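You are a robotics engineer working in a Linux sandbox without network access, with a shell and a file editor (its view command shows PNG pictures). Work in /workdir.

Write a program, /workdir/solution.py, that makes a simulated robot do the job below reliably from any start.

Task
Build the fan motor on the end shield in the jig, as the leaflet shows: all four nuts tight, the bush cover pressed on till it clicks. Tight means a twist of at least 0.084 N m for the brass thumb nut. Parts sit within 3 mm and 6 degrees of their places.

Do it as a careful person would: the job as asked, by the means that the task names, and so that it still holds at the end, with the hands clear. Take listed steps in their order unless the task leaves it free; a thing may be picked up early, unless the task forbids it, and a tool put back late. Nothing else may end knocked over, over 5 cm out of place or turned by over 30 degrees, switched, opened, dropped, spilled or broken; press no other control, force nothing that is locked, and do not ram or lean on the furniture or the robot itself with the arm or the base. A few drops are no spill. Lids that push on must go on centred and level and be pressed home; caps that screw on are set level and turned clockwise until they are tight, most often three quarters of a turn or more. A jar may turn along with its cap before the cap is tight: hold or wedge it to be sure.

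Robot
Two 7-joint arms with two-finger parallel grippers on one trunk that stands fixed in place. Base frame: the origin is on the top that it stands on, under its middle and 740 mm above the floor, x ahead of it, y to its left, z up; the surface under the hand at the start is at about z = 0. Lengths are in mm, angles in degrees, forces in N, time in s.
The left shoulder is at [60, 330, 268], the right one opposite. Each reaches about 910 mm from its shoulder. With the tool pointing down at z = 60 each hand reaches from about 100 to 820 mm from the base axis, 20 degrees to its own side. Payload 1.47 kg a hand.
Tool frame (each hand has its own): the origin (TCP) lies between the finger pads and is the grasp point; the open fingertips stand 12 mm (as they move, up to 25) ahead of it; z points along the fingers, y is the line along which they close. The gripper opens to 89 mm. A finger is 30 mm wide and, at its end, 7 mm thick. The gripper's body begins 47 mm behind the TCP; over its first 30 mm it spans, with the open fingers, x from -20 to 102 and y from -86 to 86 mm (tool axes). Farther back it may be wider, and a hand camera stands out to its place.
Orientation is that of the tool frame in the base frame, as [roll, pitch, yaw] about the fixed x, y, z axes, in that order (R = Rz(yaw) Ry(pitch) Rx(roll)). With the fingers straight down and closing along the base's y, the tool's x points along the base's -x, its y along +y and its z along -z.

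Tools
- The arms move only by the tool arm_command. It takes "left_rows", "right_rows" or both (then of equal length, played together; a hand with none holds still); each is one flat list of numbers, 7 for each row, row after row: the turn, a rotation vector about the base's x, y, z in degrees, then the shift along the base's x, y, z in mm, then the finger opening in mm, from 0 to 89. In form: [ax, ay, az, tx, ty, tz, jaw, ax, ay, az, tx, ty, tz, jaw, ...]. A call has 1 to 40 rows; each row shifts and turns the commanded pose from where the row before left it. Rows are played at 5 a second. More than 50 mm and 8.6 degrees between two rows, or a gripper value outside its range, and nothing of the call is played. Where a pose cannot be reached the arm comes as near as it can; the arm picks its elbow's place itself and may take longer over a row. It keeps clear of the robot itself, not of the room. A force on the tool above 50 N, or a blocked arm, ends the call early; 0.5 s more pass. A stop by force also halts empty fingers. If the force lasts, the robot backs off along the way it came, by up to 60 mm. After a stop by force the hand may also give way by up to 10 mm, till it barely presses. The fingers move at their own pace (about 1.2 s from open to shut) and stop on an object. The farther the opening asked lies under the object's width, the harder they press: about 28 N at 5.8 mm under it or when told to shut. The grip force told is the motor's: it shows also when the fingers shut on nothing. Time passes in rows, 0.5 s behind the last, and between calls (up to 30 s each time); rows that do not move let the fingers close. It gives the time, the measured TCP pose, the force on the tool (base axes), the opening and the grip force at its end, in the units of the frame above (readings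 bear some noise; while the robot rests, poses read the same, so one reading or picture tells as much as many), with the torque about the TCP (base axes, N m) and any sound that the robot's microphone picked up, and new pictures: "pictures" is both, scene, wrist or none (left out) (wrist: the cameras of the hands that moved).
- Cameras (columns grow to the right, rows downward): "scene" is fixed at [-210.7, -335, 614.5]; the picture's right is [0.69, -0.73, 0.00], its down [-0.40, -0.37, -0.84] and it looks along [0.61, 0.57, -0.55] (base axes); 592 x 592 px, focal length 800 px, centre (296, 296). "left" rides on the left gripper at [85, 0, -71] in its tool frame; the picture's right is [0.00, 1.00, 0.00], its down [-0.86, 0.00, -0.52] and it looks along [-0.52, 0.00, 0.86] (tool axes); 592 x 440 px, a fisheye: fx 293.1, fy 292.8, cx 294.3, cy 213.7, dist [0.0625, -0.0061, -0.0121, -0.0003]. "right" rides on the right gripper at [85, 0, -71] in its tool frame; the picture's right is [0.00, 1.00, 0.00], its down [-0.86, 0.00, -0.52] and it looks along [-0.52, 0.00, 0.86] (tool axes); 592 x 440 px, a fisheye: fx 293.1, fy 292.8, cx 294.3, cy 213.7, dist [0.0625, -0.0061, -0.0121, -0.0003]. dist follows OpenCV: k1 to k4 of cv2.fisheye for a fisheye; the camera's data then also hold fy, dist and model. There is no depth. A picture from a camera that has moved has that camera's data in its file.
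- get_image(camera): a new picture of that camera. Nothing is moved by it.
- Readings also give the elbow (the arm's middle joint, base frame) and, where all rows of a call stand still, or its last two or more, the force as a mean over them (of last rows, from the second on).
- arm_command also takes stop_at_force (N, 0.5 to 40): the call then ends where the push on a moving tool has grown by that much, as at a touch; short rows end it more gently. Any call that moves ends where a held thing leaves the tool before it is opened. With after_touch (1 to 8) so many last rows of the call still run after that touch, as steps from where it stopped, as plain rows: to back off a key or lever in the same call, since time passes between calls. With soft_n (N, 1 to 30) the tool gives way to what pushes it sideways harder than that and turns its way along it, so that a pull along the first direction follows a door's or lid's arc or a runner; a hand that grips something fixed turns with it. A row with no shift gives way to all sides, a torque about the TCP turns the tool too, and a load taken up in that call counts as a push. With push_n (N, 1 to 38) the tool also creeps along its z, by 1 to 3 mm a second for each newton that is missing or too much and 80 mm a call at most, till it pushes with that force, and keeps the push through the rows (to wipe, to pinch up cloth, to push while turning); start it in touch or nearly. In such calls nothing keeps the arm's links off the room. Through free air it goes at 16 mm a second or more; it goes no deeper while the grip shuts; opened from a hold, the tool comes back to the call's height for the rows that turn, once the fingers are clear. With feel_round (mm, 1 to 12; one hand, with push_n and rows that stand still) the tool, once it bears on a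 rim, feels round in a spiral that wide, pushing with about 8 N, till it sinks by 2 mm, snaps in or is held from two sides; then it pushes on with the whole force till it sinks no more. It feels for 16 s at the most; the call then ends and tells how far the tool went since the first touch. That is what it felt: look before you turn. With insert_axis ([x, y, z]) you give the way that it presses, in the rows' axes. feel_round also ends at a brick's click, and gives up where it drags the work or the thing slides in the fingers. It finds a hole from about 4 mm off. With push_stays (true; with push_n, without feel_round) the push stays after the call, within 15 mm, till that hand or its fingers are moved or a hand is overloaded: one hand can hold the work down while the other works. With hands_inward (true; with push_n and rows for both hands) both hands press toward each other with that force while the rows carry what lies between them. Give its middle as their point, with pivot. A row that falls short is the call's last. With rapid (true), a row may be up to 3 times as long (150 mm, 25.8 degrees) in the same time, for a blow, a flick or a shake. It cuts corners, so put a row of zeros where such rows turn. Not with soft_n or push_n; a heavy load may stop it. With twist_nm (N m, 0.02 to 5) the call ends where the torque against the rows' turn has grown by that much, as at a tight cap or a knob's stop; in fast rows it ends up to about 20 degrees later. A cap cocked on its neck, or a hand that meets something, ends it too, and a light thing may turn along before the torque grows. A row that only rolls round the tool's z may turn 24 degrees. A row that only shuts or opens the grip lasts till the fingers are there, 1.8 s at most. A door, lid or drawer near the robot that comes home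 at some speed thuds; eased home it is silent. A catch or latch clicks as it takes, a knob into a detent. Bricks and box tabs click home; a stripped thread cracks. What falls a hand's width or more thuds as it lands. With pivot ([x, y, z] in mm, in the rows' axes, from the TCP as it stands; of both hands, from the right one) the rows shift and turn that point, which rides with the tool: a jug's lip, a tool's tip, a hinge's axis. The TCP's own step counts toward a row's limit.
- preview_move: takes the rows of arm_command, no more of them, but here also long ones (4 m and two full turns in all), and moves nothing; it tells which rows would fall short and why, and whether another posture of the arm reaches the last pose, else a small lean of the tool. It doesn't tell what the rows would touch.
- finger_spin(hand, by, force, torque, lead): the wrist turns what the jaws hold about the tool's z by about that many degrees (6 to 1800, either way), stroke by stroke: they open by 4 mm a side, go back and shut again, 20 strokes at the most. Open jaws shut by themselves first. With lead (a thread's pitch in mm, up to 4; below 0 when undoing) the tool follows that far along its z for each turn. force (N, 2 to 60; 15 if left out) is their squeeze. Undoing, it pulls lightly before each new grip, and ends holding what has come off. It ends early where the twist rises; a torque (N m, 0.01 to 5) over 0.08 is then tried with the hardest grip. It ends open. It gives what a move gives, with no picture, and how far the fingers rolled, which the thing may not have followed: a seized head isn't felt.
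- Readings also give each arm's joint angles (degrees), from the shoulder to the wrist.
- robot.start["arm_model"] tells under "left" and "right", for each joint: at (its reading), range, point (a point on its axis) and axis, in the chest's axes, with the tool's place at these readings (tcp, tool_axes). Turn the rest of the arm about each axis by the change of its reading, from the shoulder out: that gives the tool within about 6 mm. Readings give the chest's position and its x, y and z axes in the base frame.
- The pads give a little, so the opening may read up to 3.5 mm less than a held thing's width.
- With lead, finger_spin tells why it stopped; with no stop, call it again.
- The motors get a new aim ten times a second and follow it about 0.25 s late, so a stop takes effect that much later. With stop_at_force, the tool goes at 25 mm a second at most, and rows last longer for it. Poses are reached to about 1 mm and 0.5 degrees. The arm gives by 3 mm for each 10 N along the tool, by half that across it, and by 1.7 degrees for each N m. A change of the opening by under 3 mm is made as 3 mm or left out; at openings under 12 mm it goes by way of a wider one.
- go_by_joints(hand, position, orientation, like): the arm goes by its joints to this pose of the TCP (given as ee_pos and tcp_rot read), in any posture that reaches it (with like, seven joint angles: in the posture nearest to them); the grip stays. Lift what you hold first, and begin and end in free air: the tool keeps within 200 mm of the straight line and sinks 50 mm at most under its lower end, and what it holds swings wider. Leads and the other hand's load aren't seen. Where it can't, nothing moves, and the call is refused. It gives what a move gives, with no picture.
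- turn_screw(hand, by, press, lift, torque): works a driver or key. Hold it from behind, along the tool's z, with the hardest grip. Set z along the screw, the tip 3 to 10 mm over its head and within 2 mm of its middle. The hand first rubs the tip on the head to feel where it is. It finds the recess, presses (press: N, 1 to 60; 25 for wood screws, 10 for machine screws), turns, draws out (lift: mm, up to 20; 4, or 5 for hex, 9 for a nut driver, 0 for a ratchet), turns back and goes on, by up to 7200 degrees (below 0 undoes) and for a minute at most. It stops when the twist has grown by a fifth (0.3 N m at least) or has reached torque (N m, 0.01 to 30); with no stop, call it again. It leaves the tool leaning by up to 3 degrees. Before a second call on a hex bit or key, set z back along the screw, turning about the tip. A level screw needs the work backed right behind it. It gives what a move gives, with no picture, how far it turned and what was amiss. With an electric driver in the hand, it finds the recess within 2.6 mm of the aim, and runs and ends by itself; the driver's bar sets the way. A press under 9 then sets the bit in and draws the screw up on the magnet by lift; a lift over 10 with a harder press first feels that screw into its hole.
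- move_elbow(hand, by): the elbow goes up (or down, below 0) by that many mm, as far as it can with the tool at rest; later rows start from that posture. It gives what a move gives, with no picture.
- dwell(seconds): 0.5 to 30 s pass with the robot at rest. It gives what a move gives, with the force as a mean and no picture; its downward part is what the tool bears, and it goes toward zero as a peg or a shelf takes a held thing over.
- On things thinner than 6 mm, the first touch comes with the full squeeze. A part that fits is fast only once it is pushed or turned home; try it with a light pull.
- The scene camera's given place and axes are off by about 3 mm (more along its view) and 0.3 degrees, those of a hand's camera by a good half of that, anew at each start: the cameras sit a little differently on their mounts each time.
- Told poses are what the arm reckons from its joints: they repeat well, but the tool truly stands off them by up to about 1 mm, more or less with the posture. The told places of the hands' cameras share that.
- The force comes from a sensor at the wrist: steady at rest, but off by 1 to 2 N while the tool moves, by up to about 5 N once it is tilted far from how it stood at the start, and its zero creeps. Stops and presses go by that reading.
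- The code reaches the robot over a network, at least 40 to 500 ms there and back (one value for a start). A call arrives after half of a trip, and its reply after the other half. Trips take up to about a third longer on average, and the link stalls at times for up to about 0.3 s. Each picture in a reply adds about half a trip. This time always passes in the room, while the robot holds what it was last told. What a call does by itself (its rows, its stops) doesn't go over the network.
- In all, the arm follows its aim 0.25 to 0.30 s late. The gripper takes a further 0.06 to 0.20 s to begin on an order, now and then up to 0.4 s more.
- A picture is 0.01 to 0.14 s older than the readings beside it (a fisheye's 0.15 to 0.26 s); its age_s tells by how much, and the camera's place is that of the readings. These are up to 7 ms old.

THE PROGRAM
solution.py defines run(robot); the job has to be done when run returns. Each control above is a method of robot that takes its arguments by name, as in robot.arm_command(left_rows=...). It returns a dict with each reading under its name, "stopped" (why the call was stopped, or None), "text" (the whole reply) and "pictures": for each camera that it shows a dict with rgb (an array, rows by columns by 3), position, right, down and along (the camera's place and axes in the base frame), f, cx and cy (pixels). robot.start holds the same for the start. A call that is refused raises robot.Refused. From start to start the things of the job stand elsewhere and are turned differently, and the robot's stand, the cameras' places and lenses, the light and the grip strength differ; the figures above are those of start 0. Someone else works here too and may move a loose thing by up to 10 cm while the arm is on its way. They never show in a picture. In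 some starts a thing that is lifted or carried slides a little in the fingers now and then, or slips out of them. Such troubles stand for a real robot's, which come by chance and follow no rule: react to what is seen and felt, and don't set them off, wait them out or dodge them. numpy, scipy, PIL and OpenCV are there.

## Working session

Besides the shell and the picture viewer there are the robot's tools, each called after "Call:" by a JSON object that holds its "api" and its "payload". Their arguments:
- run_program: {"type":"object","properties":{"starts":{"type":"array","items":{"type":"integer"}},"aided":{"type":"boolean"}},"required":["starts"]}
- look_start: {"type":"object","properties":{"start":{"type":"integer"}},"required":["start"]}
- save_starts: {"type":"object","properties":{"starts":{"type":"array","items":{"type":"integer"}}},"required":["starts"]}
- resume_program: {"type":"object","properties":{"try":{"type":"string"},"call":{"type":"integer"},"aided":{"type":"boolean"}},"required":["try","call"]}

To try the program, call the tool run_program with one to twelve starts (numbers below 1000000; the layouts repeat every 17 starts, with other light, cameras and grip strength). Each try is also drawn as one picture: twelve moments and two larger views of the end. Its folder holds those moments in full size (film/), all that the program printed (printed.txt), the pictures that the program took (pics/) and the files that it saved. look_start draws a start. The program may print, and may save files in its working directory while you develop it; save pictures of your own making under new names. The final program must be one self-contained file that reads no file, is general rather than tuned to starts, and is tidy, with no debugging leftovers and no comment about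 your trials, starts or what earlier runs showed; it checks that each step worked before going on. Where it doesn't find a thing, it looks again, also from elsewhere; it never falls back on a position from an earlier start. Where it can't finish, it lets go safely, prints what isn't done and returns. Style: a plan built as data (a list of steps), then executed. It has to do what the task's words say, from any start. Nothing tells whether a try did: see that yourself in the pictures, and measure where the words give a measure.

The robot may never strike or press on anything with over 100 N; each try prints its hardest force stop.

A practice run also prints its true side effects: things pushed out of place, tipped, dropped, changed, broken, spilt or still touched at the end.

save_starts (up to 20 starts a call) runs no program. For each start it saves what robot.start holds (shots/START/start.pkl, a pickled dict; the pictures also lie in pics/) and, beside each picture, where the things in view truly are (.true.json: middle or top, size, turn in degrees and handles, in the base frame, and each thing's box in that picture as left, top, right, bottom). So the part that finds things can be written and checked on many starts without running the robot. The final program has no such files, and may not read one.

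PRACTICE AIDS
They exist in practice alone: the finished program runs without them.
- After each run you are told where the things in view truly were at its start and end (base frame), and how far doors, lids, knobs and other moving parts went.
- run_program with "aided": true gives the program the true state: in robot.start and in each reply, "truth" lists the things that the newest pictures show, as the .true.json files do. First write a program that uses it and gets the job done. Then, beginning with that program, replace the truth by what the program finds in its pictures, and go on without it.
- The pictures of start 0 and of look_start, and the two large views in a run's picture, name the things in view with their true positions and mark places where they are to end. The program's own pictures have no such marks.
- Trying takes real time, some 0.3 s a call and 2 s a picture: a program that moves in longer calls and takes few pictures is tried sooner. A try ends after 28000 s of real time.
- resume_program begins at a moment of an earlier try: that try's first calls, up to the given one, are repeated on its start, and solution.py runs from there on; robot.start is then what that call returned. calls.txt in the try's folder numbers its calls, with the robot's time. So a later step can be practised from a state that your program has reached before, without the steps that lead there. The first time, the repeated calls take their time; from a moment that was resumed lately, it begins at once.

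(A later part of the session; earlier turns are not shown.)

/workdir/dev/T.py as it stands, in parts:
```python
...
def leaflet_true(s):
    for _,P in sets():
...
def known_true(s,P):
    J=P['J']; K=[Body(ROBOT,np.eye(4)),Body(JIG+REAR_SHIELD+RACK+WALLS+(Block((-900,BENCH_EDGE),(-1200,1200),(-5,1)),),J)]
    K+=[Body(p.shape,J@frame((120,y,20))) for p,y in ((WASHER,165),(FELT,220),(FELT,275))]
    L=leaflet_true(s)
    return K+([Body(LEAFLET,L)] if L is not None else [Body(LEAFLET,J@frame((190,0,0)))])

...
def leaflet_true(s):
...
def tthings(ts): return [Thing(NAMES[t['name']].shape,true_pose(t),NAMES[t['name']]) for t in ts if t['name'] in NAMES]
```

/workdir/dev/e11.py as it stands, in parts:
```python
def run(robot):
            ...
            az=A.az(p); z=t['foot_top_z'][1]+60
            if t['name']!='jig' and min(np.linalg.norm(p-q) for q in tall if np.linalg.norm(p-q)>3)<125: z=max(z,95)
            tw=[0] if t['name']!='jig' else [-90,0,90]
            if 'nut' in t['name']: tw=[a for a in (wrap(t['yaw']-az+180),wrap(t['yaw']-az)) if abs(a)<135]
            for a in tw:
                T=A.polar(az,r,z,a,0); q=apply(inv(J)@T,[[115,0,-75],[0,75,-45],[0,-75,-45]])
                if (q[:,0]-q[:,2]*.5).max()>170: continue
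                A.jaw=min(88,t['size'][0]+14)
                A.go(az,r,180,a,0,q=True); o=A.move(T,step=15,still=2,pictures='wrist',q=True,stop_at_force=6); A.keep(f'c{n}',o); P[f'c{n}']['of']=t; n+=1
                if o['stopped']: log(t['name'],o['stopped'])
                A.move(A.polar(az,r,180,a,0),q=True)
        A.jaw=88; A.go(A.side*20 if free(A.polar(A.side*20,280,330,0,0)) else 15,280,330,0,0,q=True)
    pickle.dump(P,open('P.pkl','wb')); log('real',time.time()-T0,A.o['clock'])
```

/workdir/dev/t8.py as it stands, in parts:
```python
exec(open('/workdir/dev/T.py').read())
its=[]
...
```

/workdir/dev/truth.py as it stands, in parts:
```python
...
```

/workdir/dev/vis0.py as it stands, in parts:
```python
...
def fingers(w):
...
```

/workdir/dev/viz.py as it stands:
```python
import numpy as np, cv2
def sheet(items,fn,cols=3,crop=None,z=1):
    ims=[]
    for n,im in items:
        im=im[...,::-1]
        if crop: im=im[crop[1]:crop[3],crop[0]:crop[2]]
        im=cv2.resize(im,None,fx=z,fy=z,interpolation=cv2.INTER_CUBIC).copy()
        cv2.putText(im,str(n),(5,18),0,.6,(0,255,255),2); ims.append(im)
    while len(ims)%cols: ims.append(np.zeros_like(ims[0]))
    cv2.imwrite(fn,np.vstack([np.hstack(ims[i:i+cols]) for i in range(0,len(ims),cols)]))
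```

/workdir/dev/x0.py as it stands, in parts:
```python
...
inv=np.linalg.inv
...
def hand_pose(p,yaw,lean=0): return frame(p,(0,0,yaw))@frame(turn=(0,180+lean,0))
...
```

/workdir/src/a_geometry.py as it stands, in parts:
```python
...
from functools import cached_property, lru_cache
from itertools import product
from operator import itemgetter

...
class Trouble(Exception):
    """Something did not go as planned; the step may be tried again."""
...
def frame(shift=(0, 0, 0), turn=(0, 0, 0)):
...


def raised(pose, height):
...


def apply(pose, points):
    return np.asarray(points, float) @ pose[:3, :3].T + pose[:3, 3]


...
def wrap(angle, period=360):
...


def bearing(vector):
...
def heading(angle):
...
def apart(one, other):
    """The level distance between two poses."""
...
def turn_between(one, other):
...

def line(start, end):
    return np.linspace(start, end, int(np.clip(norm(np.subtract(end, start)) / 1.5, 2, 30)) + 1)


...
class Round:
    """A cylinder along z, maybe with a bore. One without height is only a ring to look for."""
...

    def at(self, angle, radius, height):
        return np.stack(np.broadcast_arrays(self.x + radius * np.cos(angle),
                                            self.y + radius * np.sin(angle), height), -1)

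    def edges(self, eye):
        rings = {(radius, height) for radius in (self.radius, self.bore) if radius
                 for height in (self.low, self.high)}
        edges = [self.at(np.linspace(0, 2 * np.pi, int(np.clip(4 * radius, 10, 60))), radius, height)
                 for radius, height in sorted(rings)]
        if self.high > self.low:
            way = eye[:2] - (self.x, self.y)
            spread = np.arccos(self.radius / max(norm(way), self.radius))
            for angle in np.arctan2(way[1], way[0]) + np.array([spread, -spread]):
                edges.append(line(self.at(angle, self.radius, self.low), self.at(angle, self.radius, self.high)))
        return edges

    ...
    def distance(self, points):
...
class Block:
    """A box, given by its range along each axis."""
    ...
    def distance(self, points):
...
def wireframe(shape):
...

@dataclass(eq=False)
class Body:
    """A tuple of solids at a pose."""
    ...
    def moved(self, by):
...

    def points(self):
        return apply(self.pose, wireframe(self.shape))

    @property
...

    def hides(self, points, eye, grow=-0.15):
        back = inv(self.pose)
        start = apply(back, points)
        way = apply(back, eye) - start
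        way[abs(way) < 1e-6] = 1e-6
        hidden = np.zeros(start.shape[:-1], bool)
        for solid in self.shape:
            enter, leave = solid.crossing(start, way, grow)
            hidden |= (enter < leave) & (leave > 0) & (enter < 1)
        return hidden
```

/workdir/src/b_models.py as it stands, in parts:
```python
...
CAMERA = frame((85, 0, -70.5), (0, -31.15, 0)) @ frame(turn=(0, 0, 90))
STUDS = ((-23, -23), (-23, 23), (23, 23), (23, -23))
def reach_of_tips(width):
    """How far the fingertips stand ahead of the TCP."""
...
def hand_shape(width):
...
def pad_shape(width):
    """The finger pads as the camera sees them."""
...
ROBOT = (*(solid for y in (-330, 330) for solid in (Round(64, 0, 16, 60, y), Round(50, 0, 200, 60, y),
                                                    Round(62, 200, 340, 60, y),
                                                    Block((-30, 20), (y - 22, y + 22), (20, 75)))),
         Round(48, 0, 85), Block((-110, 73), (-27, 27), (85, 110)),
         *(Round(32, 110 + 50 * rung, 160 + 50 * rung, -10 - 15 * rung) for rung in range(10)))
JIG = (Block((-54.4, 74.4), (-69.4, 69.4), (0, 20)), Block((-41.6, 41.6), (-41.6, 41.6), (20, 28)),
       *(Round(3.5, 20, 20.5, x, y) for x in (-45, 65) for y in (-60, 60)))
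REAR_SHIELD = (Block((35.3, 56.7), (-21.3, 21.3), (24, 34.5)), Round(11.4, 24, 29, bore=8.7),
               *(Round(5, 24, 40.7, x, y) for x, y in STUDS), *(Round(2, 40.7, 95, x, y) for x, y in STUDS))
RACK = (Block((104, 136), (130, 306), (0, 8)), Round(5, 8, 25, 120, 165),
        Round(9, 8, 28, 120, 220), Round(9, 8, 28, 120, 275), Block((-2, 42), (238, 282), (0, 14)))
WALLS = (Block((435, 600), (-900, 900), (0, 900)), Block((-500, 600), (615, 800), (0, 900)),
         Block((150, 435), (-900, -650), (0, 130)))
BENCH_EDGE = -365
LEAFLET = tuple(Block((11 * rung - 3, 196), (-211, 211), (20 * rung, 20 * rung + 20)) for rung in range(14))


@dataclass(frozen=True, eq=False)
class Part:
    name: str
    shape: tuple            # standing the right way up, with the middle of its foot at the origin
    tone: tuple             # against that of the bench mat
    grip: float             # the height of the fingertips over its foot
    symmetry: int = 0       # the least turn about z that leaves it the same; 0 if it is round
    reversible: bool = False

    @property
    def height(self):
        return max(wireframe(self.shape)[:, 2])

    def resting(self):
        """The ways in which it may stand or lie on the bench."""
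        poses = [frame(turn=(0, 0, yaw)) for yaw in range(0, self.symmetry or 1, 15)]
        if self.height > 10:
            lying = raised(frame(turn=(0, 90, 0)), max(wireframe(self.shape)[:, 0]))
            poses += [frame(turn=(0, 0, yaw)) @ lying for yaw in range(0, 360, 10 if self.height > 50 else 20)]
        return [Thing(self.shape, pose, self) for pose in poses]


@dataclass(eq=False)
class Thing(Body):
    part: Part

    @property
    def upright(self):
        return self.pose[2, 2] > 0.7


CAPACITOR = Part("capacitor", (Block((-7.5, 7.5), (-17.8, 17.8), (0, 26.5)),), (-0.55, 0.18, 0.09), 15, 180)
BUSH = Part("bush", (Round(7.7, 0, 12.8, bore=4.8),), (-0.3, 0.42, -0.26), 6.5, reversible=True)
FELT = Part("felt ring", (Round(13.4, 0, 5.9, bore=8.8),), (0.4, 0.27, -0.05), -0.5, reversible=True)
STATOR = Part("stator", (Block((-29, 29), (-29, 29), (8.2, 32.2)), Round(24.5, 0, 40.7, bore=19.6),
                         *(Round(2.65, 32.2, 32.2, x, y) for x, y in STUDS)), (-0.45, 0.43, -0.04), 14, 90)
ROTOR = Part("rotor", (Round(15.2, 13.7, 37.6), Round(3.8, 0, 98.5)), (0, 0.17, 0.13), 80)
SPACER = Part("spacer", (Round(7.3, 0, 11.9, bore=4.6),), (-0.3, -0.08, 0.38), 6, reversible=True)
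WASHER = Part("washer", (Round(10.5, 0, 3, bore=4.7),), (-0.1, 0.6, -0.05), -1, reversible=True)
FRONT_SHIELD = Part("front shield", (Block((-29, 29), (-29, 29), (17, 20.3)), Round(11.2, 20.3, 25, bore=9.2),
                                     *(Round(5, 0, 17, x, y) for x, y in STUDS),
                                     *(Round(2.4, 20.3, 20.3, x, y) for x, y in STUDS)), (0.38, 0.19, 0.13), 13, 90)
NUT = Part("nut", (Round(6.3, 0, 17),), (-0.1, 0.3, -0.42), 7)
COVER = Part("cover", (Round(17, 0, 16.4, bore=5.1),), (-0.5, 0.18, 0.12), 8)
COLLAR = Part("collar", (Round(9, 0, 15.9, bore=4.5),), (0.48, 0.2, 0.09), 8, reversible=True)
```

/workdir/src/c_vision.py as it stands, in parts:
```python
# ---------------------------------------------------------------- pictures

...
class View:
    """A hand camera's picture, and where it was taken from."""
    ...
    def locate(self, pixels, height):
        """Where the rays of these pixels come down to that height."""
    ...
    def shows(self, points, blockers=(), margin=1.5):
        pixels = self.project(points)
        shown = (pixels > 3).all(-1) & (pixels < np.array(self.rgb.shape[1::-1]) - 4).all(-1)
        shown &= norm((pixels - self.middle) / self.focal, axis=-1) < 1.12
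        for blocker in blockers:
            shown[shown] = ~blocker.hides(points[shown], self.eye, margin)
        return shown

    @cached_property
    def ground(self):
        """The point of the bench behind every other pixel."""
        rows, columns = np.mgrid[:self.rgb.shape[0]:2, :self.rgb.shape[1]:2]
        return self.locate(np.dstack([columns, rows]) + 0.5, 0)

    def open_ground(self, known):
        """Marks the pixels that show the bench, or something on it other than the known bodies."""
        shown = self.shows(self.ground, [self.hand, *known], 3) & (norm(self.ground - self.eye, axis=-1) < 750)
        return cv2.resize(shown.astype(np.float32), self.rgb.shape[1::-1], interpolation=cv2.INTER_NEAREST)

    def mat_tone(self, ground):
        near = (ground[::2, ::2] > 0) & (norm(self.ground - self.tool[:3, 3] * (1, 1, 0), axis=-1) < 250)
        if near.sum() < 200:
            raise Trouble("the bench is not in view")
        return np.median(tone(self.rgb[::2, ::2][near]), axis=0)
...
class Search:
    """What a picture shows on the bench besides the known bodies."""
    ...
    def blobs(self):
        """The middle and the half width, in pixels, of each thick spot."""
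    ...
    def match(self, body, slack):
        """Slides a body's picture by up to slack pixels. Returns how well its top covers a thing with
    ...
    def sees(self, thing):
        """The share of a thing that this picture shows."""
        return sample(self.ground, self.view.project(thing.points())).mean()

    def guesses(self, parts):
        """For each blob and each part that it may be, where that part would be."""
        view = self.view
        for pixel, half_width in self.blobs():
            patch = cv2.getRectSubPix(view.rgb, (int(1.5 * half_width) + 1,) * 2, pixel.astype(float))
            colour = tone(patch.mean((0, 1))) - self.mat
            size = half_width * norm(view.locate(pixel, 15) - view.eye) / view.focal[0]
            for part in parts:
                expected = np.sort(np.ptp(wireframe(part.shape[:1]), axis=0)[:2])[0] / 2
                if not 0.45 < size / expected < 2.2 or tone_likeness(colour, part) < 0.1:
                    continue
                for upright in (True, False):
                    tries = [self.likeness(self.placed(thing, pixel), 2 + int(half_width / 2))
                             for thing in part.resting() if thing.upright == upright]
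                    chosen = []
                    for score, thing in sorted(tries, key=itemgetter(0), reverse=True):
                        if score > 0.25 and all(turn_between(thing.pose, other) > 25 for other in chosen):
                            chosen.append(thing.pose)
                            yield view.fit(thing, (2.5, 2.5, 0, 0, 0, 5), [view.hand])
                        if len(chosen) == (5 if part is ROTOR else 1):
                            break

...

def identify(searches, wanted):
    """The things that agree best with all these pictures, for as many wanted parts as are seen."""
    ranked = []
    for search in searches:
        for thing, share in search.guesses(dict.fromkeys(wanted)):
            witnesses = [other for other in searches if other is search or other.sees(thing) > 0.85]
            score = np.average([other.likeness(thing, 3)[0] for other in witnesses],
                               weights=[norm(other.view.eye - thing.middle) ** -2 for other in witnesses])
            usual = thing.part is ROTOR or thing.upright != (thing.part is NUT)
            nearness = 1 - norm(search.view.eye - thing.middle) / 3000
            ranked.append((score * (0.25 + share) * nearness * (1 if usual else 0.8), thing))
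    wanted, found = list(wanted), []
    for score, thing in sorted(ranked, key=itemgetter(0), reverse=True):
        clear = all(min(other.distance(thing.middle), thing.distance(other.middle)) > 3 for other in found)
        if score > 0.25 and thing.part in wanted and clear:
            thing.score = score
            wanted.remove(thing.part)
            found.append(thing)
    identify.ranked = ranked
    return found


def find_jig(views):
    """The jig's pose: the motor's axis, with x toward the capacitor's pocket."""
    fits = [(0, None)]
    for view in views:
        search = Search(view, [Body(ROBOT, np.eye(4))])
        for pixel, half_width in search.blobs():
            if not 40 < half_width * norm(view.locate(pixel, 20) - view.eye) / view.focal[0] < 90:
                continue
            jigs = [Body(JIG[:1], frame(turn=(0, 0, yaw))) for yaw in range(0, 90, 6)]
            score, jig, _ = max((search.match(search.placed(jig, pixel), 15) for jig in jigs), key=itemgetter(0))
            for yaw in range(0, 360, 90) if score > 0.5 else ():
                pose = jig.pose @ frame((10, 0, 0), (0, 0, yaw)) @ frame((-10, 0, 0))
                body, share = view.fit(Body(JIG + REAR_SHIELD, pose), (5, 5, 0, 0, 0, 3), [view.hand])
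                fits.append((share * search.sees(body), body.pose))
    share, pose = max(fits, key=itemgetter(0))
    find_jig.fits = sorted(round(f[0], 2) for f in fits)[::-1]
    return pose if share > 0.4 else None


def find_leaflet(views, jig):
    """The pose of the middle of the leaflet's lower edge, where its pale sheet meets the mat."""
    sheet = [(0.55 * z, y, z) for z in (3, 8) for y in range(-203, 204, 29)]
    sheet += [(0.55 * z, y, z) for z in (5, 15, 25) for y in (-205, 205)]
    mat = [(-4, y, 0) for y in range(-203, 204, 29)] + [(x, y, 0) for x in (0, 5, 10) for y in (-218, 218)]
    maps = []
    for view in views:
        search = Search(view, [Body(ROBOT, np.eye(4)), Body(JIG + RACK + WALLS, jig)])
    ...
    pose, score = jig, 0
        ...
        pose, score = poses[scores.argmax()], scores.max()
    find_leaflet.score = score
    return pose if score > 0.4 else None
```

```bash
cd /workdir; python3 - <<'EOF'
import re
p='src/a_geometry.py'; s=open(p).read()
s=s.replace("from itertools import product\n","from itertools import islice, pairwise, product\n")
s=s.replace('''def apply(pose, points):''','''def hand_pose(point, facing, lean=0):
    """Fingers down, with the camera on the side of that bearing. A lean raises the camera."""
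    return frame(point, (0, 0, facing)) @ frame(turn=(180, 0, 0)) @ frame(turn=(0, lean, 0))


def apply(pose, points):''')
s=s.replace('''def line(start, end):''','''def stride(one, other):
    """About how far the outermost part of a hand goes from one pose to the other."""
    return norm(one[:3, 3] - other[:3, 3]) + 2 * turn_between(one, other)


def glide(poses, step):
    """The same way, in even steps of that length and 8 degrees at the most."""
    turns = Rotation.from_matrix([pose[:3, :3] for pose in poses])
    points = np.array([pose[:3, 3] for pose in poses])
    times = np.cumsum([0] + [max(norm(a[:3, 3] - b[:3, 3]) / step, turn_between(a, b) / 8, 1e-6)
                             for a, b in pairwise(poses)])
    ticks = np.linspace(0, times[-1], int(np.ceil(times[-1])) + 1)
    points = np.transpose([np.interp(ticks, times, axis) for axis in points.T])
    return list(map(frame, points, Slerp(times, turns)(ticks).as_rotvec(degrees=True)))


def line(start, end):''')
s=s.replace('''    def at(self, angle, radius, height):''','''    def shifted(self, x, y, z):
        return replace(self, x=self.x + x, y=self.y + y, low=self.low + z, high=self.high + z)

    def at(self, angle, radius, height):''')
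s=s.replace('''    def edges(self, eye):
        corners''','''    def shifted(self, *by):
        return Block(*((low + shift, high + shift) for (low, high), shift in zip((self.x, self.y, self.z), by)))

    def edges(self, eye):
        corners''')
s=s.replace('''@dataclass(eq=False)
class Body:''','''@dataclass(frozen=True, eq=False)
class Body:''')
s=s.replace('''    def points(self):
        return apply(self.pose, wireframe(self.shape))
''','''    @cached_property
    def points(self):
        return apply(self.pose, wireframe(self.shape))

    @cached_property
    def bounds(self):
        return self.points.min(0), self.points.max(0)
''')
s=s.replace('''    def hides(self, points, eye''','''    def clears(self, other, margin):
        for one, two in ((self, other), (other, self)):
            low, high = two.bounds[0] - margin, two.bounds[1] + margin
            if (one.bounds[0] > high).any() or (one.bounds[1] < low).any():
                return True
            near = one.points[((one.points > low) & (one.points < high)).all(1)]
            if len(near) and two.distance(near).min() < margin:
                return False
        return True

    def hides(self, points, eye''')
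open(p,'w').write(s)

p='src/b_models.py'; s=open(p).read()
s=s.replace("BENCH_EDGE = -365\n","BEYOND_BENCH = (Block((-900, -365), (-1200, 1200), (-5, 1)),)\n")
s=s.replace("Block((11 * rung - 3, 196)","Block((10 * rung - 4, 196)")
a=s.index("@dataclass(eq=False)\nclass Thing"); b=s.index("CAPACITOR = ")
s=s[:a]+'''@dataclass(frozen=True, eq=False)
class Thing(Body):
    part: Part
    ends_known: bool = False

    @property
    def upright(self):
        return self.pose[2, 2] > 0.7

    @property
    def on_post(self):
        return self.upright and self.pose[2, 3] > 10

    def flipped(self):
        return replace(self, pose=self.pose @ frame((0, 0, self.part.height), (180, 0, 0)))

    def twins(self):
        """The thing in each pose that looks the same."""
        if self.upright:
            return [replace(self, pose=self.pose @ frame(turn=(0, 0, yaw)))
                    for yaw in range(0, 360, self.part.symmetry or 15)]
        either_way = self.part.reversible or self.part is NUT and not self.ends_known
        return [self, self.flipped()] if either_way else [self]

    def settled(self):
        """The thing as it comes to rest on the bench."""
        if not self.upright:
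            return self.moved(frame((0, 0, -self.bounds[0][2])))
        return replace(self, pose=frame((*self.pose[:2, 3], 0), (0, 0, bearing(self.pose[:3, 0]))))


'''+s[b:]
s=s.replace('(-0.3, -0.08, 0.38), 6,','(-0.3, -0.08, 0.38), 7,')
s+='''RINGS_ON_POSTS = ((WASHER, (120, 165, 20)), (FELT, (120, 220, 20)), (FELT, (120, 275, 20)))
'''
open(p,'w').write(s)

p='src/c_vision.py'; s=open(p).read()
s=s.replace("thing.points()","thing.points").replace("0.55 * z","0.5 * z")
s=s.replace("    def guesses(self, parts):\n        \"\"\"For each blob and","    def misses(self, thing):\n        return self.sees(thing) > 0.85 and self.match(thing, 6)[0] < 0.15\n\n    def guesses(self, parts, known):\n        \"\"\"For each blob that is no known thing and")
s=s.replace('''        for pixel, half_width in self.blobs():
            patch''','''        for pixel, half_width in self.blobs():
            if any(thing.hides(view.locate(pixel, 0), view.eye, 3) for thing in known):
                continue
            patch''')
s=s.replace("def identify(searches, wanted):\n    \"\"\"The things","def identify(searches, wanted, known=()):\n    \"\"\"The new things")
s=s.replace("search.guesses(dict.fromkeys(wanted))","search.guesses(dict.fromkeys(wanted), known)")
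s=s.replace("> 3 for other in found)\n        if score > 0.25 and","> 3 for other in (*known, *found))\n        if score > 0.3 and")
s=s.replace("            thing.score = score\n","").replace("    identify.ranked = ranked\n","")
s=s.replace("    find_jig.fits = sorted(round(f[0], 2) for f in fits)[::-1]\n","").replace("    find_leaflet.score = score\n","")
open(p,'w').write(s)
EOF
cat > src/d_arm.py <<'EOF'
# ---------------------------------------------------------------- the arms

@dataclass(frozen=True, eq=False)
class Hold:
    """A thing in the fingers."""
    load: Thing             # in tool axes
    width: float
    lean: float             # of the hand, when the thing is as it was found
    useful: bool            # it can be fitted or stood up from this hold, not only shifted

    @property
    def upright_lean(self):
        axis = self.load.pose[:3, 2]
        return bearing((-axis[2], axis[0]))

    def bringing(self, place, facing, lean):
        """The hand's pose with the thing's foot over a place, and its lowest point at that height."""
        turned = hand_pose((0, 0, 0), facing, lean)
        thing = self.load.moved(turned)
        return frame(np.subtract(place, (*thing.pose[:2, 3], thing.bounds[0][2]))) @ turned


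def holds(thing):
    """Ways to take a thing as it rests, the handiest first. A leaning hand takes it with the pads' low corner."""
    part = thing.part
    solid = part.shape[-1:] if part is ROTOR else part.shape[:1]
    width = np.ptp(wireframe(solid)[:, 0 if thing.upright else 1])
    tips = reach_of_tips(width)
    leans = sorted(range(-40, 41, 10), key=abs)
    if thing.upright:
        ways = [(part.grip, bearing(thing.pose[:3, 1]), lean, (-8 * np.sign(lean), 0, tips), lean == 0)
                for lean in leans]
    else:
        waists, useful = ((80, 90, 70), (-20, -10)) if part is ROTOR else ((8.5,), (0,))
        ways = [(waist, bearing(thing.pose[:3, 2]) + turn, lean, (11 if lean < 0 else -11, 0, tips - 8),
                 lean in useful and turn == 0)
                for lean in (*useful, *(lean for lean in leans if lean not in useful))
                for turn in (0, 180) for waist in waists]
    for height, facing, lean, contact, useful in ways:
        hand = hand_pose(apply(thing.pose, (0, 0, height)), facing, lean) @ frame(np.negative(contact))
        hand = raised(hand, max(0, 1.8 - apply(hand, [(-15, 0, tips), (15, 0, tips)])[:, 2].min()))
        yield Hold(thing.moved(inv(hand)), width, lean, useful)


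class Arm:
    """A stance of an arm is the azimuth and the radius of the TCP from the arm's base, its height,
    the twist of the hand from that azimuth, and the hand's lean."""

    def __init__(self, robot, name):
        self.robot, self.name = robot, name
        self.side = 1 if name == "left" else -1
        self.base = np.array([60, 330 * self.side, 0])
        self.mount = CAMERA
        self.home = None
        self.hold = None
        self.jaw = 88
        self.read(robot.start)

    def read(self, reply):
        turn = Rotation.from_euler("xyz", reply[f"{self.name}_tcp_rot"], degrees=True)
        self.pose = frame(reply[f"{self.name}_ee_pos"], turn.as_rotvec(degrees=True))
        self.width = reply[f"{self.name}_width"]
        self.joints = reply[f"{self.name}_joint angles"]
        self.borne = reply[f"{self.name}_contact_force"][2]
        return reply

    @property
    def load(self):
        return self.hold.load.moved(self.pose)

    @property
    def tangled(self):
        return abs(self.joints[2]) > 25

    def pose_at(self, azimuth, radius, height, twist=0, lean=0):
        return hand_pose(self.base + radius * heading(azimuth) + (0, 0, height), azimuth + twist, lean)

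    def stance(self, pose):
        way = pose[:3, 3] - self.base
        twist = wrap(bearing(pose[:3, 1]) + 90 - bearing(way))
        if pose is self.pose:
            twist += 360 * round((self.side * self.joints[6] - twist) / 360)
        return np.array([bearing(way), norm(way[:2]), way[2], twist, bearing((-pose[2, 2], pose[2, 0]))])

    def swing(self, *stances):
        """Poses along the way through these stances."""
        return [self.pose_at(*stance) for start, end in pairwise(stances) for stance in np.linspace(start, end, 12)]

    def stretches_to(self, pose):
        flange = apply(pose, (0, 0, -247))
        to_shoulder = apply(inv(pose), self.base + (0, 0, 268)) + (0, 0, 247)
        return flange[2] > 85 and 108 < np.hypot(norm(to_shoulder[:2]) - 76, to_shoulder[2]) < 635

    def reaches(self, pose):
        azimuth, _, _, twist, _ = self.stance(pose)
        return abs(azimuth) < 170 and abs(twist) <= 135 and self.stretches_to(pose)

    def rows(self, poses):
        """The argument that takes this arm from the first of the poses through the others."""
        rows = [[*Rotation.from_matrix(end[:3, :3] @ start[:3, :3].T).as_rotvec(degrees=True),
                 *(end - start)[:3, 3], self.jaw] for start, end in pairwise(poses)]
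        return {f"{self.name}_rows": np.round(rows, 3).ravel().tolist()}

    def previews(self, poses):
        """Whether the robot says that it can go through these poses."""
        picks = np.linspace(0, len(poses) - 1, min(len(poses), 40)).round().astype(int)
        reply = self.robot.preview_move(**self.rows([self.pose, *(poses[pick] for pick in picks)]))
        return "fall short" not in reply["text"]

    def play(self, poses, **options):
        reply = self.read(self.robot.arm_command(**self.rows([self.pose, *poses]), **options))
        if self.hold and self.width < self.hold.width - 5:
            name, self.hold = self.hold.load.part.name, None
            raise Trouble(f"the {name} is not in the fingers")
        return reply

    def rest(self, rows, **options):
        return self.play([self.pose] * rows, **options)

    def follow(self, poses, step=40, touch=None):
        """Goes along the poses. Tells whether it came to their end without a touch of that force."""
        options = {"stop_at_force": touch} if touch else {}
        for _ in range(8):
            poses = glide([self.pose, *poses], step)[1:]
            stopped = self.play(poses[:40], **options)["stopped"]
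            if stopped and "left the tool" not in stopped:
                if touch:
                    return False
                raise Trouble(f"the {self.name} arm was stopped: {stopped}")
            if not stopped and len(poses) <= 40 and stride(self.pose, poses[-1]) < 5:
                return True
            poses = poses[np.argmin([stride(self.pose, pose) for pose in poses[:40]]) + 1:] or poses[-1:]
        raise Trouble(f"the {self.name} arm does not get there")

    def settle(self, pose):
        """Takes out the small error that a move leaves."""
        for _ in range(3):
            if apart(self.pose, pose) > 0.3:
                self.play([pose])

    def rise(self, height, step=15):
        self.follow([raised(self.pose, height)], step)

    def grip(self, opening):
        self.jaw = min(opening, 88)
        self.rest(1)

    def let_go(self, slack):
        thing, width, self.hold = self.load, self.hold.width, None
        self.grip(width + slack)
        return thing

    def go_by_joints(self, pose):
        """Goes to a pose with the elbow straight up."""
        like = [-self.side * self.stance(pose)[0], -25, 0, 135, 0, 70, 0]
        orientation = Rotation.from_matrix(pose[:3, :3]).as_euler("xyz", degrees=True)
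        self.read(self.robot.go_by_joints(hand=self.name, position=pose[:3, 3].tolist(),
                                          orientation=orientation.tolist(), like=like))

    def shoot(self):
        return self.rest(2, pictures="wrist")["pictures"][self.name], self.pose, self.width

    def look(self):
        return View(*self.shoot(), self.mount)

    def calibrate(self, shots):
        """Finds how the camera sits on its mount, from where it sees the open fingers."""
        shifts = []
        for shot in shots:
            view = View(*shot, CAMERA)
            pads, _ = view.fit(Body(pad_shape(view.width), view.tool), (1.5, 1.5, 1.5, 0, 0, 0), axes=view.tool)
            shifts.append(apply(inv(view.tool), pads.pose[:3, 3]))
        self.mount = frame(-np.median(shifts, axis=0)) @ CAMERA
EOF
cat > src/e_bench.py <<'EOF'
# ---------------------------------------------------------------- the bench, and ways to move about on it

WRIST = (Round(60, -60, 200),)
OPENING = 12                # how much wider than a thing the fingers come down on it


@dataclass(frozen=True, eq=False)
class Move:
    """An arm takes a thing at one pose and lets it go at another."""
    arm: Arm
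    hold: Hold
    grasp: np.ndarray
    release: np.ndarray


def above(grasp, hold):
    """The grasp, drawn back until the fingers are well clear of the thing."""
    return grasp @ frame((0, 0, hold.load.bounds[0][2] - 55 if hold.load.part is not ROTOR or hold.lean else -50))


class Bench:
    """Keeps track of what stands where."""

    def __init__(self, jig, leaflet, parts):
        places = ((ROBOT, np.eye(4)), (RACK + WALLS + BEYOND_BENCH, jig), (LEAFLET, leaflet))
        self.room = [Body((solid,), pose) for shape, pose in places for solid in shape]
        self.motor = Body(JIG + REAR_SHIELD, jig)
        self.loose = [Thing(part.shape, jig @ frame(place), part) for part, place in RINGS_ON_POSTS]
        self.unfitted = list(parts)

    def missing(self):
        parts = list(self.unfitted)
        for thing in self.loose:
            if thing.part in parts:
                parts.remove(thing.part)
        return parts

    def notice(self, views):
        """Forgets the things that these pictures show to be gone, and adds the missing ones that they show."""
        scenery = [*self.room, self.motor, *(thing for thing in self.loose if thing.on_post)]
        searches = [Search(view, scenery) for view in views]
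        self.loose = [thing for thing in self.loose if not any(search.misses(thing) for search in searches)]
        self.loose += identify(searches, self.missing(), self.loose)

    def inspect(self, view, thing):
        """Where exactly a thing is, by a picture from close by."""
        self.loose.remove(thing)
        seen = thing
        if not thing.on_post:
            self.notice([view])
            near = [new for new in self.loose if new.part is thing.part and norm(new.middle - thing.middle) < 20]
            if near:
                self.loose.remove(near[0])
                seen = min(near[0].twins(), key=lambda twin: turn_between(twin.pose, thing.pose))
        for spread in (3, 1):
            seen, share = view.fit(seen, (spread, spread, 0, 0, 0, 2 * spread), [view.hand])
        if share < 0.3:
            raise Trouble(f"the {thing.part.name} is not where it was")
        self.loose.append(replace(seen, ends_known=thing.ends_known and not thing.upright))
        return self.loose[-1]

    def build(self, step):
        shape = self.motor.shape + tuple(solid.shifted(*step.seat) for solid in step.part.shape)
        self.motor = Body(shape, self.motor.pose)
        self.unfitted.remove(step.part)

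    def is_clear(self, movers, margin, but=None):
        bodies = [body for body in (self.motor, *self.loose, *self.room) if body is not but]
        return all(mover.clears(body, margin) for mover in movers for body in bodies)

    def admits(self, pose, opening, margin, but=None):
        """Whether a hand may be at that pose."""
        movers = [Body(hand_shape(round(opening)), pose)]
        wrist = apply(pose, (0, 0, -247))
        if wrist[2] < 200:
            movers.append(Body(WRIST, frame(wrist)))
        return movers[0].bounds[0][2] > 1 and self.is_clear(movers, margin, but)

    def route(self, arm, goal):
        """The lowest clear way to a pose: up, across and down. It keeps further off things away from its ends."""
        start, end = arm.stance(arm.pose), arm.stance(goal)
        opening = max(arm.width, arm.jaw)

        def passable(pose):
            margin = min(12, 1.5 + 0.2 * min(apart(pose, other) + 2 * turn_between(pose, other)
                                             for other in (arm.pose, goal)))
            loads = [arm.hold.load.moved(pose)] if arm.hold else []
            return (arm.stretches_to(pose) and self.admits(pose, opening, margin) and self.is_clear(loads, margin)
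                    and all(load.bounds[0][2] > margin for load in loads))

        for detour, height in product((None, 250, 400), range(60, 370, 25)):
            if height < min(start[2], end[2]) - 25:
                continue
            ends = [np.maximum(stance, (-np.inf, 0, height, -np.inf, -np.inf)) for stance in (start, end)]
            middle = [np.r_[stance[0], detour, stance[2:]] for stance in ends] if detour else []
            poses = glide([arm.pose, *arm.swing(start, ends[0], *middle, ends[1], end)], 15)[1:]
            if all(passable(pose) for pose in poses if stride(pose, arm.pose) > 20):
                return poses
        raise Trouble(f"the {arm.name} arm has no clear way")

    def grasps(self, arm, thing, hold, margin):
        """The clear poses in which an arm gets this hold of a thing, the least twisted first."""
        poses = [twin.pose @ inv(hold.load.pose) for twin in thing.twins()]
        for grasp in sorted(poses, key=lambda pose: abs(arm.stance(pose)[3])):
            way = glide([above(grasp, hold), grasp], 20)
            if all(arm.reaches(pose) and self.admits(pose, hold.width + OPENING, margin, thing) for pose in way):
                yield grasp

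    def lookout(self, release, hold):
        """The pose over the motor from which the camera sees both the held thing and its seat."""
        rise = self.motor.bounds[1][2] + 20 - hold.load.moved(release).bounds[0][2]
        return raised(release, rise) @ frame((-hold.width / 2 - 10, 0, 0))

    def seatings(self, arm, hold, step, margin):
        """The clear poses in which an arm has the held part in its seat."""
        jig = self.motor.pose
        poses = [hold.bringing(apply(jig, step.seat), bearing(jig[:3, 0]) + facing, 0)
                 for facing in range(90, 450, step.part.symmetry or 90)]
        for release in sorted(poses, key=lambda pose: abs(arm.stance(pose)[3])):
            way = (release, raised(release, 50), self.lookout(release, hold))
            hand = Body(hand_shape(round(hold.width + step.slack)), raised(release, step.drop + 2))
            if hand.clears(self.motor, 0.5) and all(
                    arm.reaches(pose) and self.admits(pose, hold.width + OPENING, margin, self.motor) for pose in way):
                yield release

    def settings(self, arm, hold, thing, margin):
        """The clear poses in which an arm sets the held thing down at a handy spot, on its foot if it can."""
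        stands = hold.useful and abs(hold.upright_lean) > 45
        lean = hold.upright_lean - (0 if thing.part is ROTOR else 22) if stands else hold.lean
        spots = [(azimuth, radius) for azimuth in range(-90, 91, 8) for radius in range(400 if stands else 280, 530, 40)]
        for azimuth, radius in sorted(spots, key=lambda spot: apart(arm.pose_at(*spot, 0), thing.pose)):
            spot = arm.pose_at(azimuth, radius, 0)[:3, 3]
            if not self.is_clear([Body((Round(hold.width / 2 + 20, 0, 60),), frame(spot))], margin, thing):
                continue
            for twist in (60, -60, 90, -90) if stands else (0, 45, -45, 90, -90):
                release = hold.bringing(spot, azimuth + twist, lean)
                placed = hold.load.moved(release).settled()
                if (all(arm.reaches(pose) and self.admits(pose, hold.width + OPENING, margin, thing)
                        for pose in (release, raised(release, 40))) and self.is_clear([placed], 20, thing)
                        and any(any(True for _ in self.grasps(arm, placed, next_hold, margin))
                                for next_hold in holds(placed) if next_hold.useful)):
                    yield release

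    def moves(self, arms, things, step):
        """The ways to get one of these things a stage nearer to its seat, the best first."""
        for useful, margin, thing in product((True, False), (10, 3), sorted(things, key=lambda it: not it.upright)):
            ends = (thing.pose, self.motor.pose)
            handiest = sorted(arms, key=lambda arm: sum(abs(arm.stance(pose)[1] - 400) for pose in ends))
            for hold, arm in product([hold for hold in holds(thing) if hold.useful == useful], handiest):
                for grasp in islice(self.grasps(arm, thing, hold, margin), 2):
                    releases = (self.seatings(arm, hold, step, margin) if useful and thing.upright
                                else self.settings(arm, hold, thing, 10))
                    for release in islice(releases, 4):
                        yield thing, Move(arm, hold, grasp, release)
EOF
cat > src/f_job.py <<'EOF'
# ---------------------------------------------------------------- the job

GIVE = 0.25                 # how far the arm gives along the tool, in mm for each newton


class Job:
    def __init__(self, robot):
        self.arms = self.left, self.right = Arm(robot, "left"), Arm(robot, "right")
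        self.bench = None
        self.last_seen = None

    # ------------------------------------------------------------ looking round

    def survey(self, parts):
        """Finds the jig, the leaflet and the parts from high above."""
        for arm in (self.right, self.left):
            arm.rise(max(5, 345 - arm.pose[2, 3]), 40)
            arm.go_by_joints(arm.pose_at(-15 * arm.side, 270, 340))
        shots = {arm: [] for arm in self.arms}
        for azimuths in ((60, 15), (75, 40, 0)):
            for arm, azimuth in product(self.arms, azimuths):
                arm.follow(arm.swing(arm.stance(arm.pose), (-azimuth * arm.side, 330, 300, 0, 15)))
                shots[arm].append(arm.shoot())
            for arm in self.arms:
                arm.calibrate(shots[arm])
            views = [View(*shot, arm.mount) for arm in self.arms for shot in shots[arm]]
            jig = find_jig(views)
            leaflet = None if jig is None else find_leaflet(views, jig)
            if leaflet is not None:
                break
        else:
            raise Trouble("the jig and the leaflet are not in sight")
        self.bench = Bench(jig, leaflet, parts)
        for arm in self.arms:
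            outlooks = [arm.pose_at(azimuth * arm.side, 330, 300, 0, 15) for azimuth in range(35, -16, -10)]
            self.go(arm, next(pose for pose in outlooks if self.bench.admits(pose, 88, 40)))
            views.append(arm.look())
            homes = [arm.pose_at(azimuth * arm.side, 260, 340) for azimuth in range(60, -16, -15)]
            arm.home = next(pose for pose in homes if self.bench.admits(pose, 88, 60))
            self.park(arm)
        self.bench.notice(views)

    def find(self, part):
        """The loose things of that kind. Where none is known, looks round until one is seen."""
        outlooks = [(arm, arm.pose_at(azimuth, 330, 280, twist, 10)) for twist in (0, 70, -70)
                    for arm in self.arms for azimuth in range(-90 + twist // 5, 91, 36)]
        if self.last_seen is not None:
            outlooks.sort(key=lambda outlook: apart(outlook[1], self.last_seen))
        for arm, pose in outlooks:
            if any(thing.part is part for thing in self.bench.loose):
                break
            if self.bench.admits(pose, 88, 30) and self.can_go(arm, pose):
                self.travel(arm, pose, 88)
                self.bench.notice([arm.look()])
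        things = [thing for thing in self.bench.loose if thing.part is part]
        if not things:
            raise Trouble(f"the {part.name} is not to be seen")
        return things

    # ------------------------------------------------------------ getting about

    def go(self, arm, goal):
        arm.follow(self.bench.route(arm, goal))

    def park(self, arm):
        if stride(arm.pose, arm.home) > 10:
            self.go(arm, arm.home)
        if arm.tangled:
            arm.go_by_joints(arm.home)

    def make_way(self, arm):
        """Gets the other arm out of the way, and this one's elbow upright."""
        for other in self.arms:
            if other is not arm or arm.tangled and not arm.hold:
                self.park(other)

    def can_go(self, arm, *goals):
        self.make_way(arm)
        stances = [arm.stance(pose) for pose in (arm.pose, *goals)]
        return all(arm.previews(arm.swing(*stances[:count])) for count in range(2, len(stances) + 1))

    def travel(self, arm, goal, opening=None):
        self.make_way(arm)
        if opening:
            arm.jaw = min(opening, 88)
        self.go(arm, goal)

    # ------------------------------------------------------------ taking and setting down

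    def choose(self, things, step):
        for thing, move in islice(self.bench.moves(self.arms, things, step), 60):
            if self.can_go(move.arm, move.grasp, raised(move.grasp, 60), raised(move.release, 60), move.release):
                return thing, move
        raise Trouble(f"the {step.part.name} is out of reach")

    def fetch(self, step):
        """Gets a part upright into a hand that reaches its seat, shifting it or standing it up first if need be."""
        for _ in range(8):
            thing, move = self.choose(self.find(step.part), step)
            self.last_seen = thing.pose
            self.travel(move.arm, above(move.grasp, move.hold), move.hold.width + OPENING)
            thing, move = self.choose([self.bench.inspect(move.arm.look(), thing)], step)
            if not self.take(thing, move):
                continue
            if move.hold.useful and thing.upright:
                return move
            self.set_down(move.arm, move.release)
        raise Trouble(f"the {step.part.name} does not come to stand")

    def take(self, thing, move):
        """Picks a thing up. A lying nut that shows its open end to the camera is left for a grasp from behind."""
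        arm, hold = move.arm, move.hold
        clear = above(move.grasp, hold)
        self.travel(arm, clear, hold.width + OPENING)
        try:
            if not arm.follow([move.grasp], 4, touch=5):
                raise Trouble(f"the fingers met something at the {thing.part.name}")
            arm.settle(move.grasp)
            if thing.part is NUT and hold.useful and not thing.upright and not thing.ends_known:
                nut = replace(hold.load.moved(move.grasp), ends_known=True)
                if shows_open_end(arm.look(), nut):
                    self.bench.loose[self.bench.loose.index(thing)] = nut.flipped()
                    return False
            arm.grip(hold.width - 1.3 if thing.part is FELT else 0)
            if not -4.5 < arm.width - hold.width < 2.5:
                arm.grip(hold.width + OPENING)
                raise Trouble(f"the fingers did not close on the {thing.part.name}")
            self.bench.loose.remove(thing)
            along, _, deep = (inv(arm.pose) @ move.grasp)[:3, 3]
            arm.hold = replace(hold, load=hold.load.moved(frame((along, 0, deep))))
            return True
        finally:
            arm.follow([clear], 8)

    def check_load(self, arm):
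        """Looks at how the held thing lies in the fingers, and returns the picture."""
        view = arm.look()
        seen, share = view.fit(arm.load, (1.5, 0.5, 0.7, 0, 1, 0), [view.hand], arm.pose)
        if share > 0.3:
            arm.hold = replace(arm.hold, load=seen.moved(inv(arm.pose)))
        return view

    def set_down(self, arm, release):
        planned = arm.hold
        self.travel(arm, raised(release, 30))
        self.check_load(arm)
        azimuth, _, _, twist, lean = arm.stance(release)
        if planned.load.part is ROTOR:
            lean += arm.hold.upright_lean - planned.upright_lean
        release = arm.hold.bringing((*planned.load.moved(release).pose[:2, 3], 0), azimuth + twist, lean)
        if arm.follow([raised(release, 5)], 5, touch=4):
            arm.follow([raised(release, -3)], 0.7, touch=2)
        self.bench.loose.append(arm.let_go(OPENING).settled())
        self.last_seen = release
        arm.rise(45, 8)

    # ------------------------------------------------------------ fitting

    def fit(self, step):
        move = self.fetch(step)
        self.insert(move.arm, move.release, step)
        step.finish(self, move.arm, step)
        self.bench.build(step)
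        self.withdraw(move.arm)

    def withdraw(self, arm):
        """Rises until the fingers and what they hold are over the motor's top."""
        lowest = min(arm.pose[2, 3] - 25, arm.load.bounds[0][2] if arm.hold else np.inf)
        arm.rise(max(self.bench.motor.bounds[1][2] + 20 - lowest, 5), 8)

    def height(self, arm, step):
        """How far the held part's foot is over its seat."""
        return arm.load.pose[2, 3] + GIVE * max(arm.borne, 0) - apply(self.bench.motor.pose, step.seat)[2]

    def insert(self, arm, release, step):
        """Lowers the held part into its seat. One that goes over the shaft first meets the shaft where that leans."""
        bench = self.bench
        self.travel(arm, bench.lookout(release, arm.hold))
        view = self.check_load(arm)
        blockers = [view.hand, arm.load]
        bench.motor, share = view.fit(bench.motor, (1.5, 1.5, 0.7, 0, 0, 0.5), blockers)
        if share < 0.3:
            raise Trouble("the motor is not clearly seen")
        jig = bench.motor.pose
        facing = bearing(release[:3, 1]) + 90
        facing -= wrap(facing - bearing(jig[:3, 0]), 90)
        seated = arm.hold.bringing(apply(jig, step.seat), facing, arm.hold.upright_lean)
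        entry = raised(seated, step.mouth - step.seat[2])
        bottom = raised(seated, step.drop or -3)
        way = [bottom]
        if step.on_shaft:
            tip, _ = view.fit(Body(SHAFT_TIP, jig), (2, 2, 0, 0, 0, 0), blockers)
            aside = frame((tip.pose - jig)[:3, 3])
            way, entry = [aside @ raised(entry, -4), raised(entry, -11), bottom], aside @ entry
        arm.follow([raised(entry, arm.pose[2, 3] - entry[2, 3])])
        if not arm.follow([raised(entry, 4)], 5, touch=4):
            raise Trouble(f"the {step.part.name} met something over its seat")
        arm.settle(raised(entry, 4))
        for reach in (2.5, 3.5, 4, None):
            if arm.follow(way, 1.5, touch=4) or self.height(arm, step) < step.rest + 1.2 or not reach:
                break
            arm.rest(3, push_n=8, feel_round=reach)
            if self.height(arm, step) < step.rest + 1.2:
                break
            way = [pose for pose in way[:-1] if pose[2, 3] < arm.pose[2, 3] - 3][-1:]
            way = [*way, bottom] if way else [raised(arm.pose, bottom[2, 3] - arm.pose[2, 3])]
        if self.height(arm, step) > max(step.rest, step.drop) + 2.5:
            raise Trouble(f"the {step.part.name} does not go down into its seat")

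    def release(self, arm, step):
        arm.let_go(step.slack)

    def press_home(self, arm, step):
        arm.rest(8, push_n=15)
        height = self.height(arm, step)
        arm.rise(GIVE * arm.borne, 2)
        if height > 2:
            raise Trouble(f"the {step.part.name} does not go home")
        arm.let_go(step.slack)

    def pat_down(self, arm, step):
        """Lets a soft ring go, and feels with the fingertips that it lies flat in its seat."""
        arm.let_go(step.slack)
        arm.rise(14, 8)
        arm.grip(19)
        top = apply(self.bench.motor.pose, step.seat)[2] + step.part.height + reach_of_tips(19)
        arm.follow([raised(arm.pose, top - 2 - arm.pose[2, 3])], 1, touch=4)
        if arm.pose[2, 3] > top + 2.5:
            raise Trouble(f"the {step.part.name} does not lie flat")

    def screw_tight(self, arm, step):
        arm.hold = None
        for _ in range(6):
            reply = arm.read(arm.robot.finger_spin(hand=arm.name, by=1800, lead=0.7, torque=0.12))
            arm.jaw = arm.width
            if "torque asked for" in (reply["stopped"] or ""):
                return
        raise Trouble("the nut does not get tight")

    def snap_on(self, arm, step):
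        for force in (10, 18, 25, 32, 38):
            if "snap" in str(arm.rest(6, push_n=force).get("heard")):
                arm.rise(GIVE * arm.borne, 2)
                arm.let_go(step.slack)
                return
        raise Trouble("the cover does not click")

    # ------------------------------------------------------------ when something goes wrong

    def recover(self):
        """Sets down what a hand still holds, and gets the hands clear."""
        for arm in self.arms:
            if stride(arm.pose, arm.home) < 10:
                continue
            if apart(arm.pose, self.bench.motor.pose) < 70:
                self.withdraw(arm)
            if arm.hold:
                arm.hold = replace(arm.hold, useful=False, lean=arm.stance(arm.pose)[4])
                for release in self.bench.settings(arm, arm.hold, arm.load, 10):
                    if self.can_go(arm, raised(release, 60), release):
                        self.set_down(arm, release)
                        break


@dataclass(frozen=True)
class Step:
    part: Part
    seat: tuple             # where its foot ends, in the jig's axes
    mouth: float            # the height of its foot when it first meets the motor
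    finish: object          # what is done once it is lowered
    on_shaft: bool = False
    rest: float = 0         # how far over its seat it comes to rest by itself
    drop: float = 0         # how far over its seat it is let go, where the fingers have no room
    slack: float = 6        # how far the fingers open


SHAFT_TIP = (Round(3.8, 113, 125.5),)

PLAN = [
    Step(CAPACITOR, (46, 0, 24), 34.5, Job.release),
    Step(BUSH, (0, 0, 25), 29, Job.press_home),
    Step(FELT, (0, 0, 29), 38, Job.pat_down),
    Step(STATOR, (0, 0, 32), 87, Job.release),
    Step(ROTOR, (0, 0, 26.5), 73, Job.release, slack=10),
    Step(SPACER, (0, 0, 65), 126.5, Job.release, on_shaft=True, drop=2),
    Step(WASHER, (0, 0, 77), 126.5, Job.release, on_shaft=True),
    Step(FRONT_SHIELD, (0, 0, 64), 109.5, Job.release, on_shaft=True),
    *(Step(NUT, (*STUDS[stud], 84), 95, Job.screw_tight, rest=4.5) for stud in (0, 2, 1, 3)),
    Step(BUSH, (0, 0, 85), 126.5, Job.press_home, on_shaft=True),
    Step(FELT, (0, 0, 89), 98, Job.pat_down),
    Step(COVER, (0, 0, 84), 110, Job.snap_on, on_shaft=True, rest=4),
    Step(COLLAR, (0, 0, 101), 126.5, Job.release, on_shaft=True),
]


def run(robot):
    job = Job(robot)
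    job.survey([step.part for step in PLAN])
    for number, step in enumerate(PLAN):
        for _ in range(5):
            try:
                job.fit(step)
                break
            except Trouble as trouble:
                print(f"Step {number + 1}: {trouble}.")
                job.recover()
        else:
            print("Not done:", ", ".join(step.part.name for step in PLAN[number:]))
            break
    for arm in job.arms:
        job.park(arm)
EOF
cat >> src/c_vision.py <<'EOF'


def shows_open_end(view, nut):
    return False
EOF
sed -i 's/(Block((-900,BENCH_EDGE),(-1200,1200),(-5,1)),)/BEYOND_BENCH/' dev/T.py; echo ok
```

```text
ok
```

```bash
cd /workdir; cat > dev/dry.py <<'EOF'
import sys; exec(open('/workdir/dev/T.py').read())
class Fake:
    Refused=Exception
    def __init__(s):
        s.P={'left':hand_pose((330,330,340),0),'right':hand_pose((330,-330,340),0)}; s.w={'left':88,'right':88}; s.n=0; s.start=s.reply()
    def reply(s):
        o={'stopped':None,'text':''}
        for h,T in s.P.items():
            o[h+'_ee_pos']=T[:3,3]; o[h+'_tcp_rot']=Rotation.from_matrix(T[:3,:3]).as_euler('xyz',degrees=True); o[h+'_width']=s.w[h]; o[h+'_joint angles']=[0]*7; o[h+'_contact_force']=[0,0,0]
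        return o
    def arm_command(s,left_rows=None,right_rows=None,**k):
        h='left' if left_rows else 'right'; R=np.reshape(left_rows or right_rows,(-1,7)); assert len(R)<=40
        for r in R:
            assert norm(r[:3])<8.6 and norm(r[3:6])<50
            T=s.P[h].copy(); T[:3,:3]=frame(turn=r[:3])[:3,:3]@T[:3,:3]; T[:3,3]+=r[3:6]; s.P[h]=T; s.n+=1
        s.w[h]=max(R[-1,6],s.held); return s.reply()
    held=0
    def preview_move(s,**k): return {'text':'ok'}
def dry(L):
    r=Fake(); job=Job(r); j=TR.jig(L); J=frame((*j[:2],0),(0,0,j[2]))
    b=job.bench=Bench(J,leaflet_true(L),[s.part for s in PLAN])
    b.loose+=[t for t in tthings(TR.things(L)) if not t.on_post]
    b.loose=[t.settled() if not t.on_post else t for t in b.loose]
    if b.missing(): print('missing',[p.name for p in b.missing()])
    for a in job.arms:
        a.home=next(p for p in [a.pose_at(az*a.side,260,340) for az in range(60,-16,-15)] if b.admits(p,88,60)); job.park(a)
    out=[f'L{L} homes %d %d'%tuple(a.stance(a.home)[0] for a in job.arms)]
    Arm.look=lambda s:None; b.inspect=lambda v,t:t; job.check_load=lambda a:None
    global shows_open_end
    shows_open_end=lambda v,n: FLIP
    take=job.take
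    def tk(t,m):
        r.held=m.hold.width; ok=take(t,m); g=m.arm.stance(m.grasp); e=m.arm.stance(m.release)
        if ok and (V or not(m.hold.useful and (t.upright or t.part is NUT))): out.append(f"{t.part.name[:5]} {m.arm.name[0]} {'use' if m.hold.useful else 'SHIFT'} {g.round().astype(int).tolist()}>{e.round().astype(int).tolist()}")
        return ok
    job.take=tk
    route=b.route
    def rt(a,g):
        p=route(a,g)
        if V>1: out.append('   route z%d n%d'%(max(x[2,3] for x in p),len(p)))
        return p
    b.route=rt
    t0=time.process_time()
    for st in PLAN:
        try:
            if not any(t.part is st.part for t in b.loose): raise Trouble('none')
            m=job.fetch(st); a=m.arm
            job.travel(a,b.lookout(m.release,a.hold)); a.follow([raised(m.release,a.pose[2,3]-m.release[2,3]),m.release]); a.let_go(st.slack); b.build(st); job.withdraw(a)
        except Trouble as e:
            out.append(f'!! {st.part.name}: {e}'); b.build(st)
            for a in job.arms: a.hold=None; r.P[a.name]=a.home; a.read(r.reply())
    print(('\n   ' if V else ' | ').join(out),'| cpu %.0f rows %d'%(time.process_time()-t0,r.n),flush=True)
V=int(os.environ.get('V',0)); FLIP=bool(int(os.environ.get('FLIP',0)))
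for L in map(int,sys.argv[1:]): dry(L)
EOF
export OMP_NUM_THREADS=1; V=1 timeout 500 python3 dev/dry.py 0
```

```text
L0 homes 59 -59
   capac l use [18, 318, 40, 46, 0]>[-13, 294, 64, -77, 0]
   bush l use [-2, 421, 31, 134, 0]>[-15, 249, 56, 15, 0]
   felt  l use [23, 392, 44, 7, 0]>[-15, 249, 53, 15, 0]
   stato l use [50, 366, 35, -14, 0]>[-15, 249, 67, 15, 0]
   rotor l SHIFT [10, 139, 106, 0, -10]>[14, 276, 106, 0, -10]
   rotor l use [14, 280, 105, 0, 0]>[-15, 249, 131, 15, 0]
   space l use [-17, 430, 32, -124, 0]>[-15, 249, 97, 15, 0]
   washe l use [15, 373, 44, 0, 0]>[-15, 249, 101, 15, 0]
   front l use [-44, 410, 34, 7, 0]>[-15, 249, 98, 15, 0]
   nut l use [-46, 548, 27, -31, 0]>[-43, 514, 28, 61, 68]
   nut l use [-42, 520, 32, 0, 0]>[-22, 235, 116, 22, 0]
   nut l use [-65, 413, 27, -19, 0]>[-60, 400, 28, 92, 68]
   nut l use [-58, 400, 32, 0, 0]>[-9, 266, 116, 9, 0]
   nut l use [-39, 304, 27, 41, 0]>[-44, 400, 28, 92, 68]
   nut l use [-42, 400, 32, 0, 0]>[-11, 221, 116, 11, 0]
   nut r use [88, 473, 27, 59, 0]>[85, 434, 28, 61, 68]
   nut r use [86, 440, 32, 0, 0]>[65, 629, 116, 25, 0]
   bush l use [35, 192, 31, -3, 0]>[-15, 249, 116, 15, 0]
   felt  l use [30, 416, 44, 0, 0]>[-15, 249, 113, 15, 0]
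   cover r use [77, 512, 32, -6, 0]>[68, 641, 116, 22, 0]
   colla l use [-32, 360, 33, -2, 0]>[-15, 249, 134, 15, 0] | cpu 3 rows 1274
```

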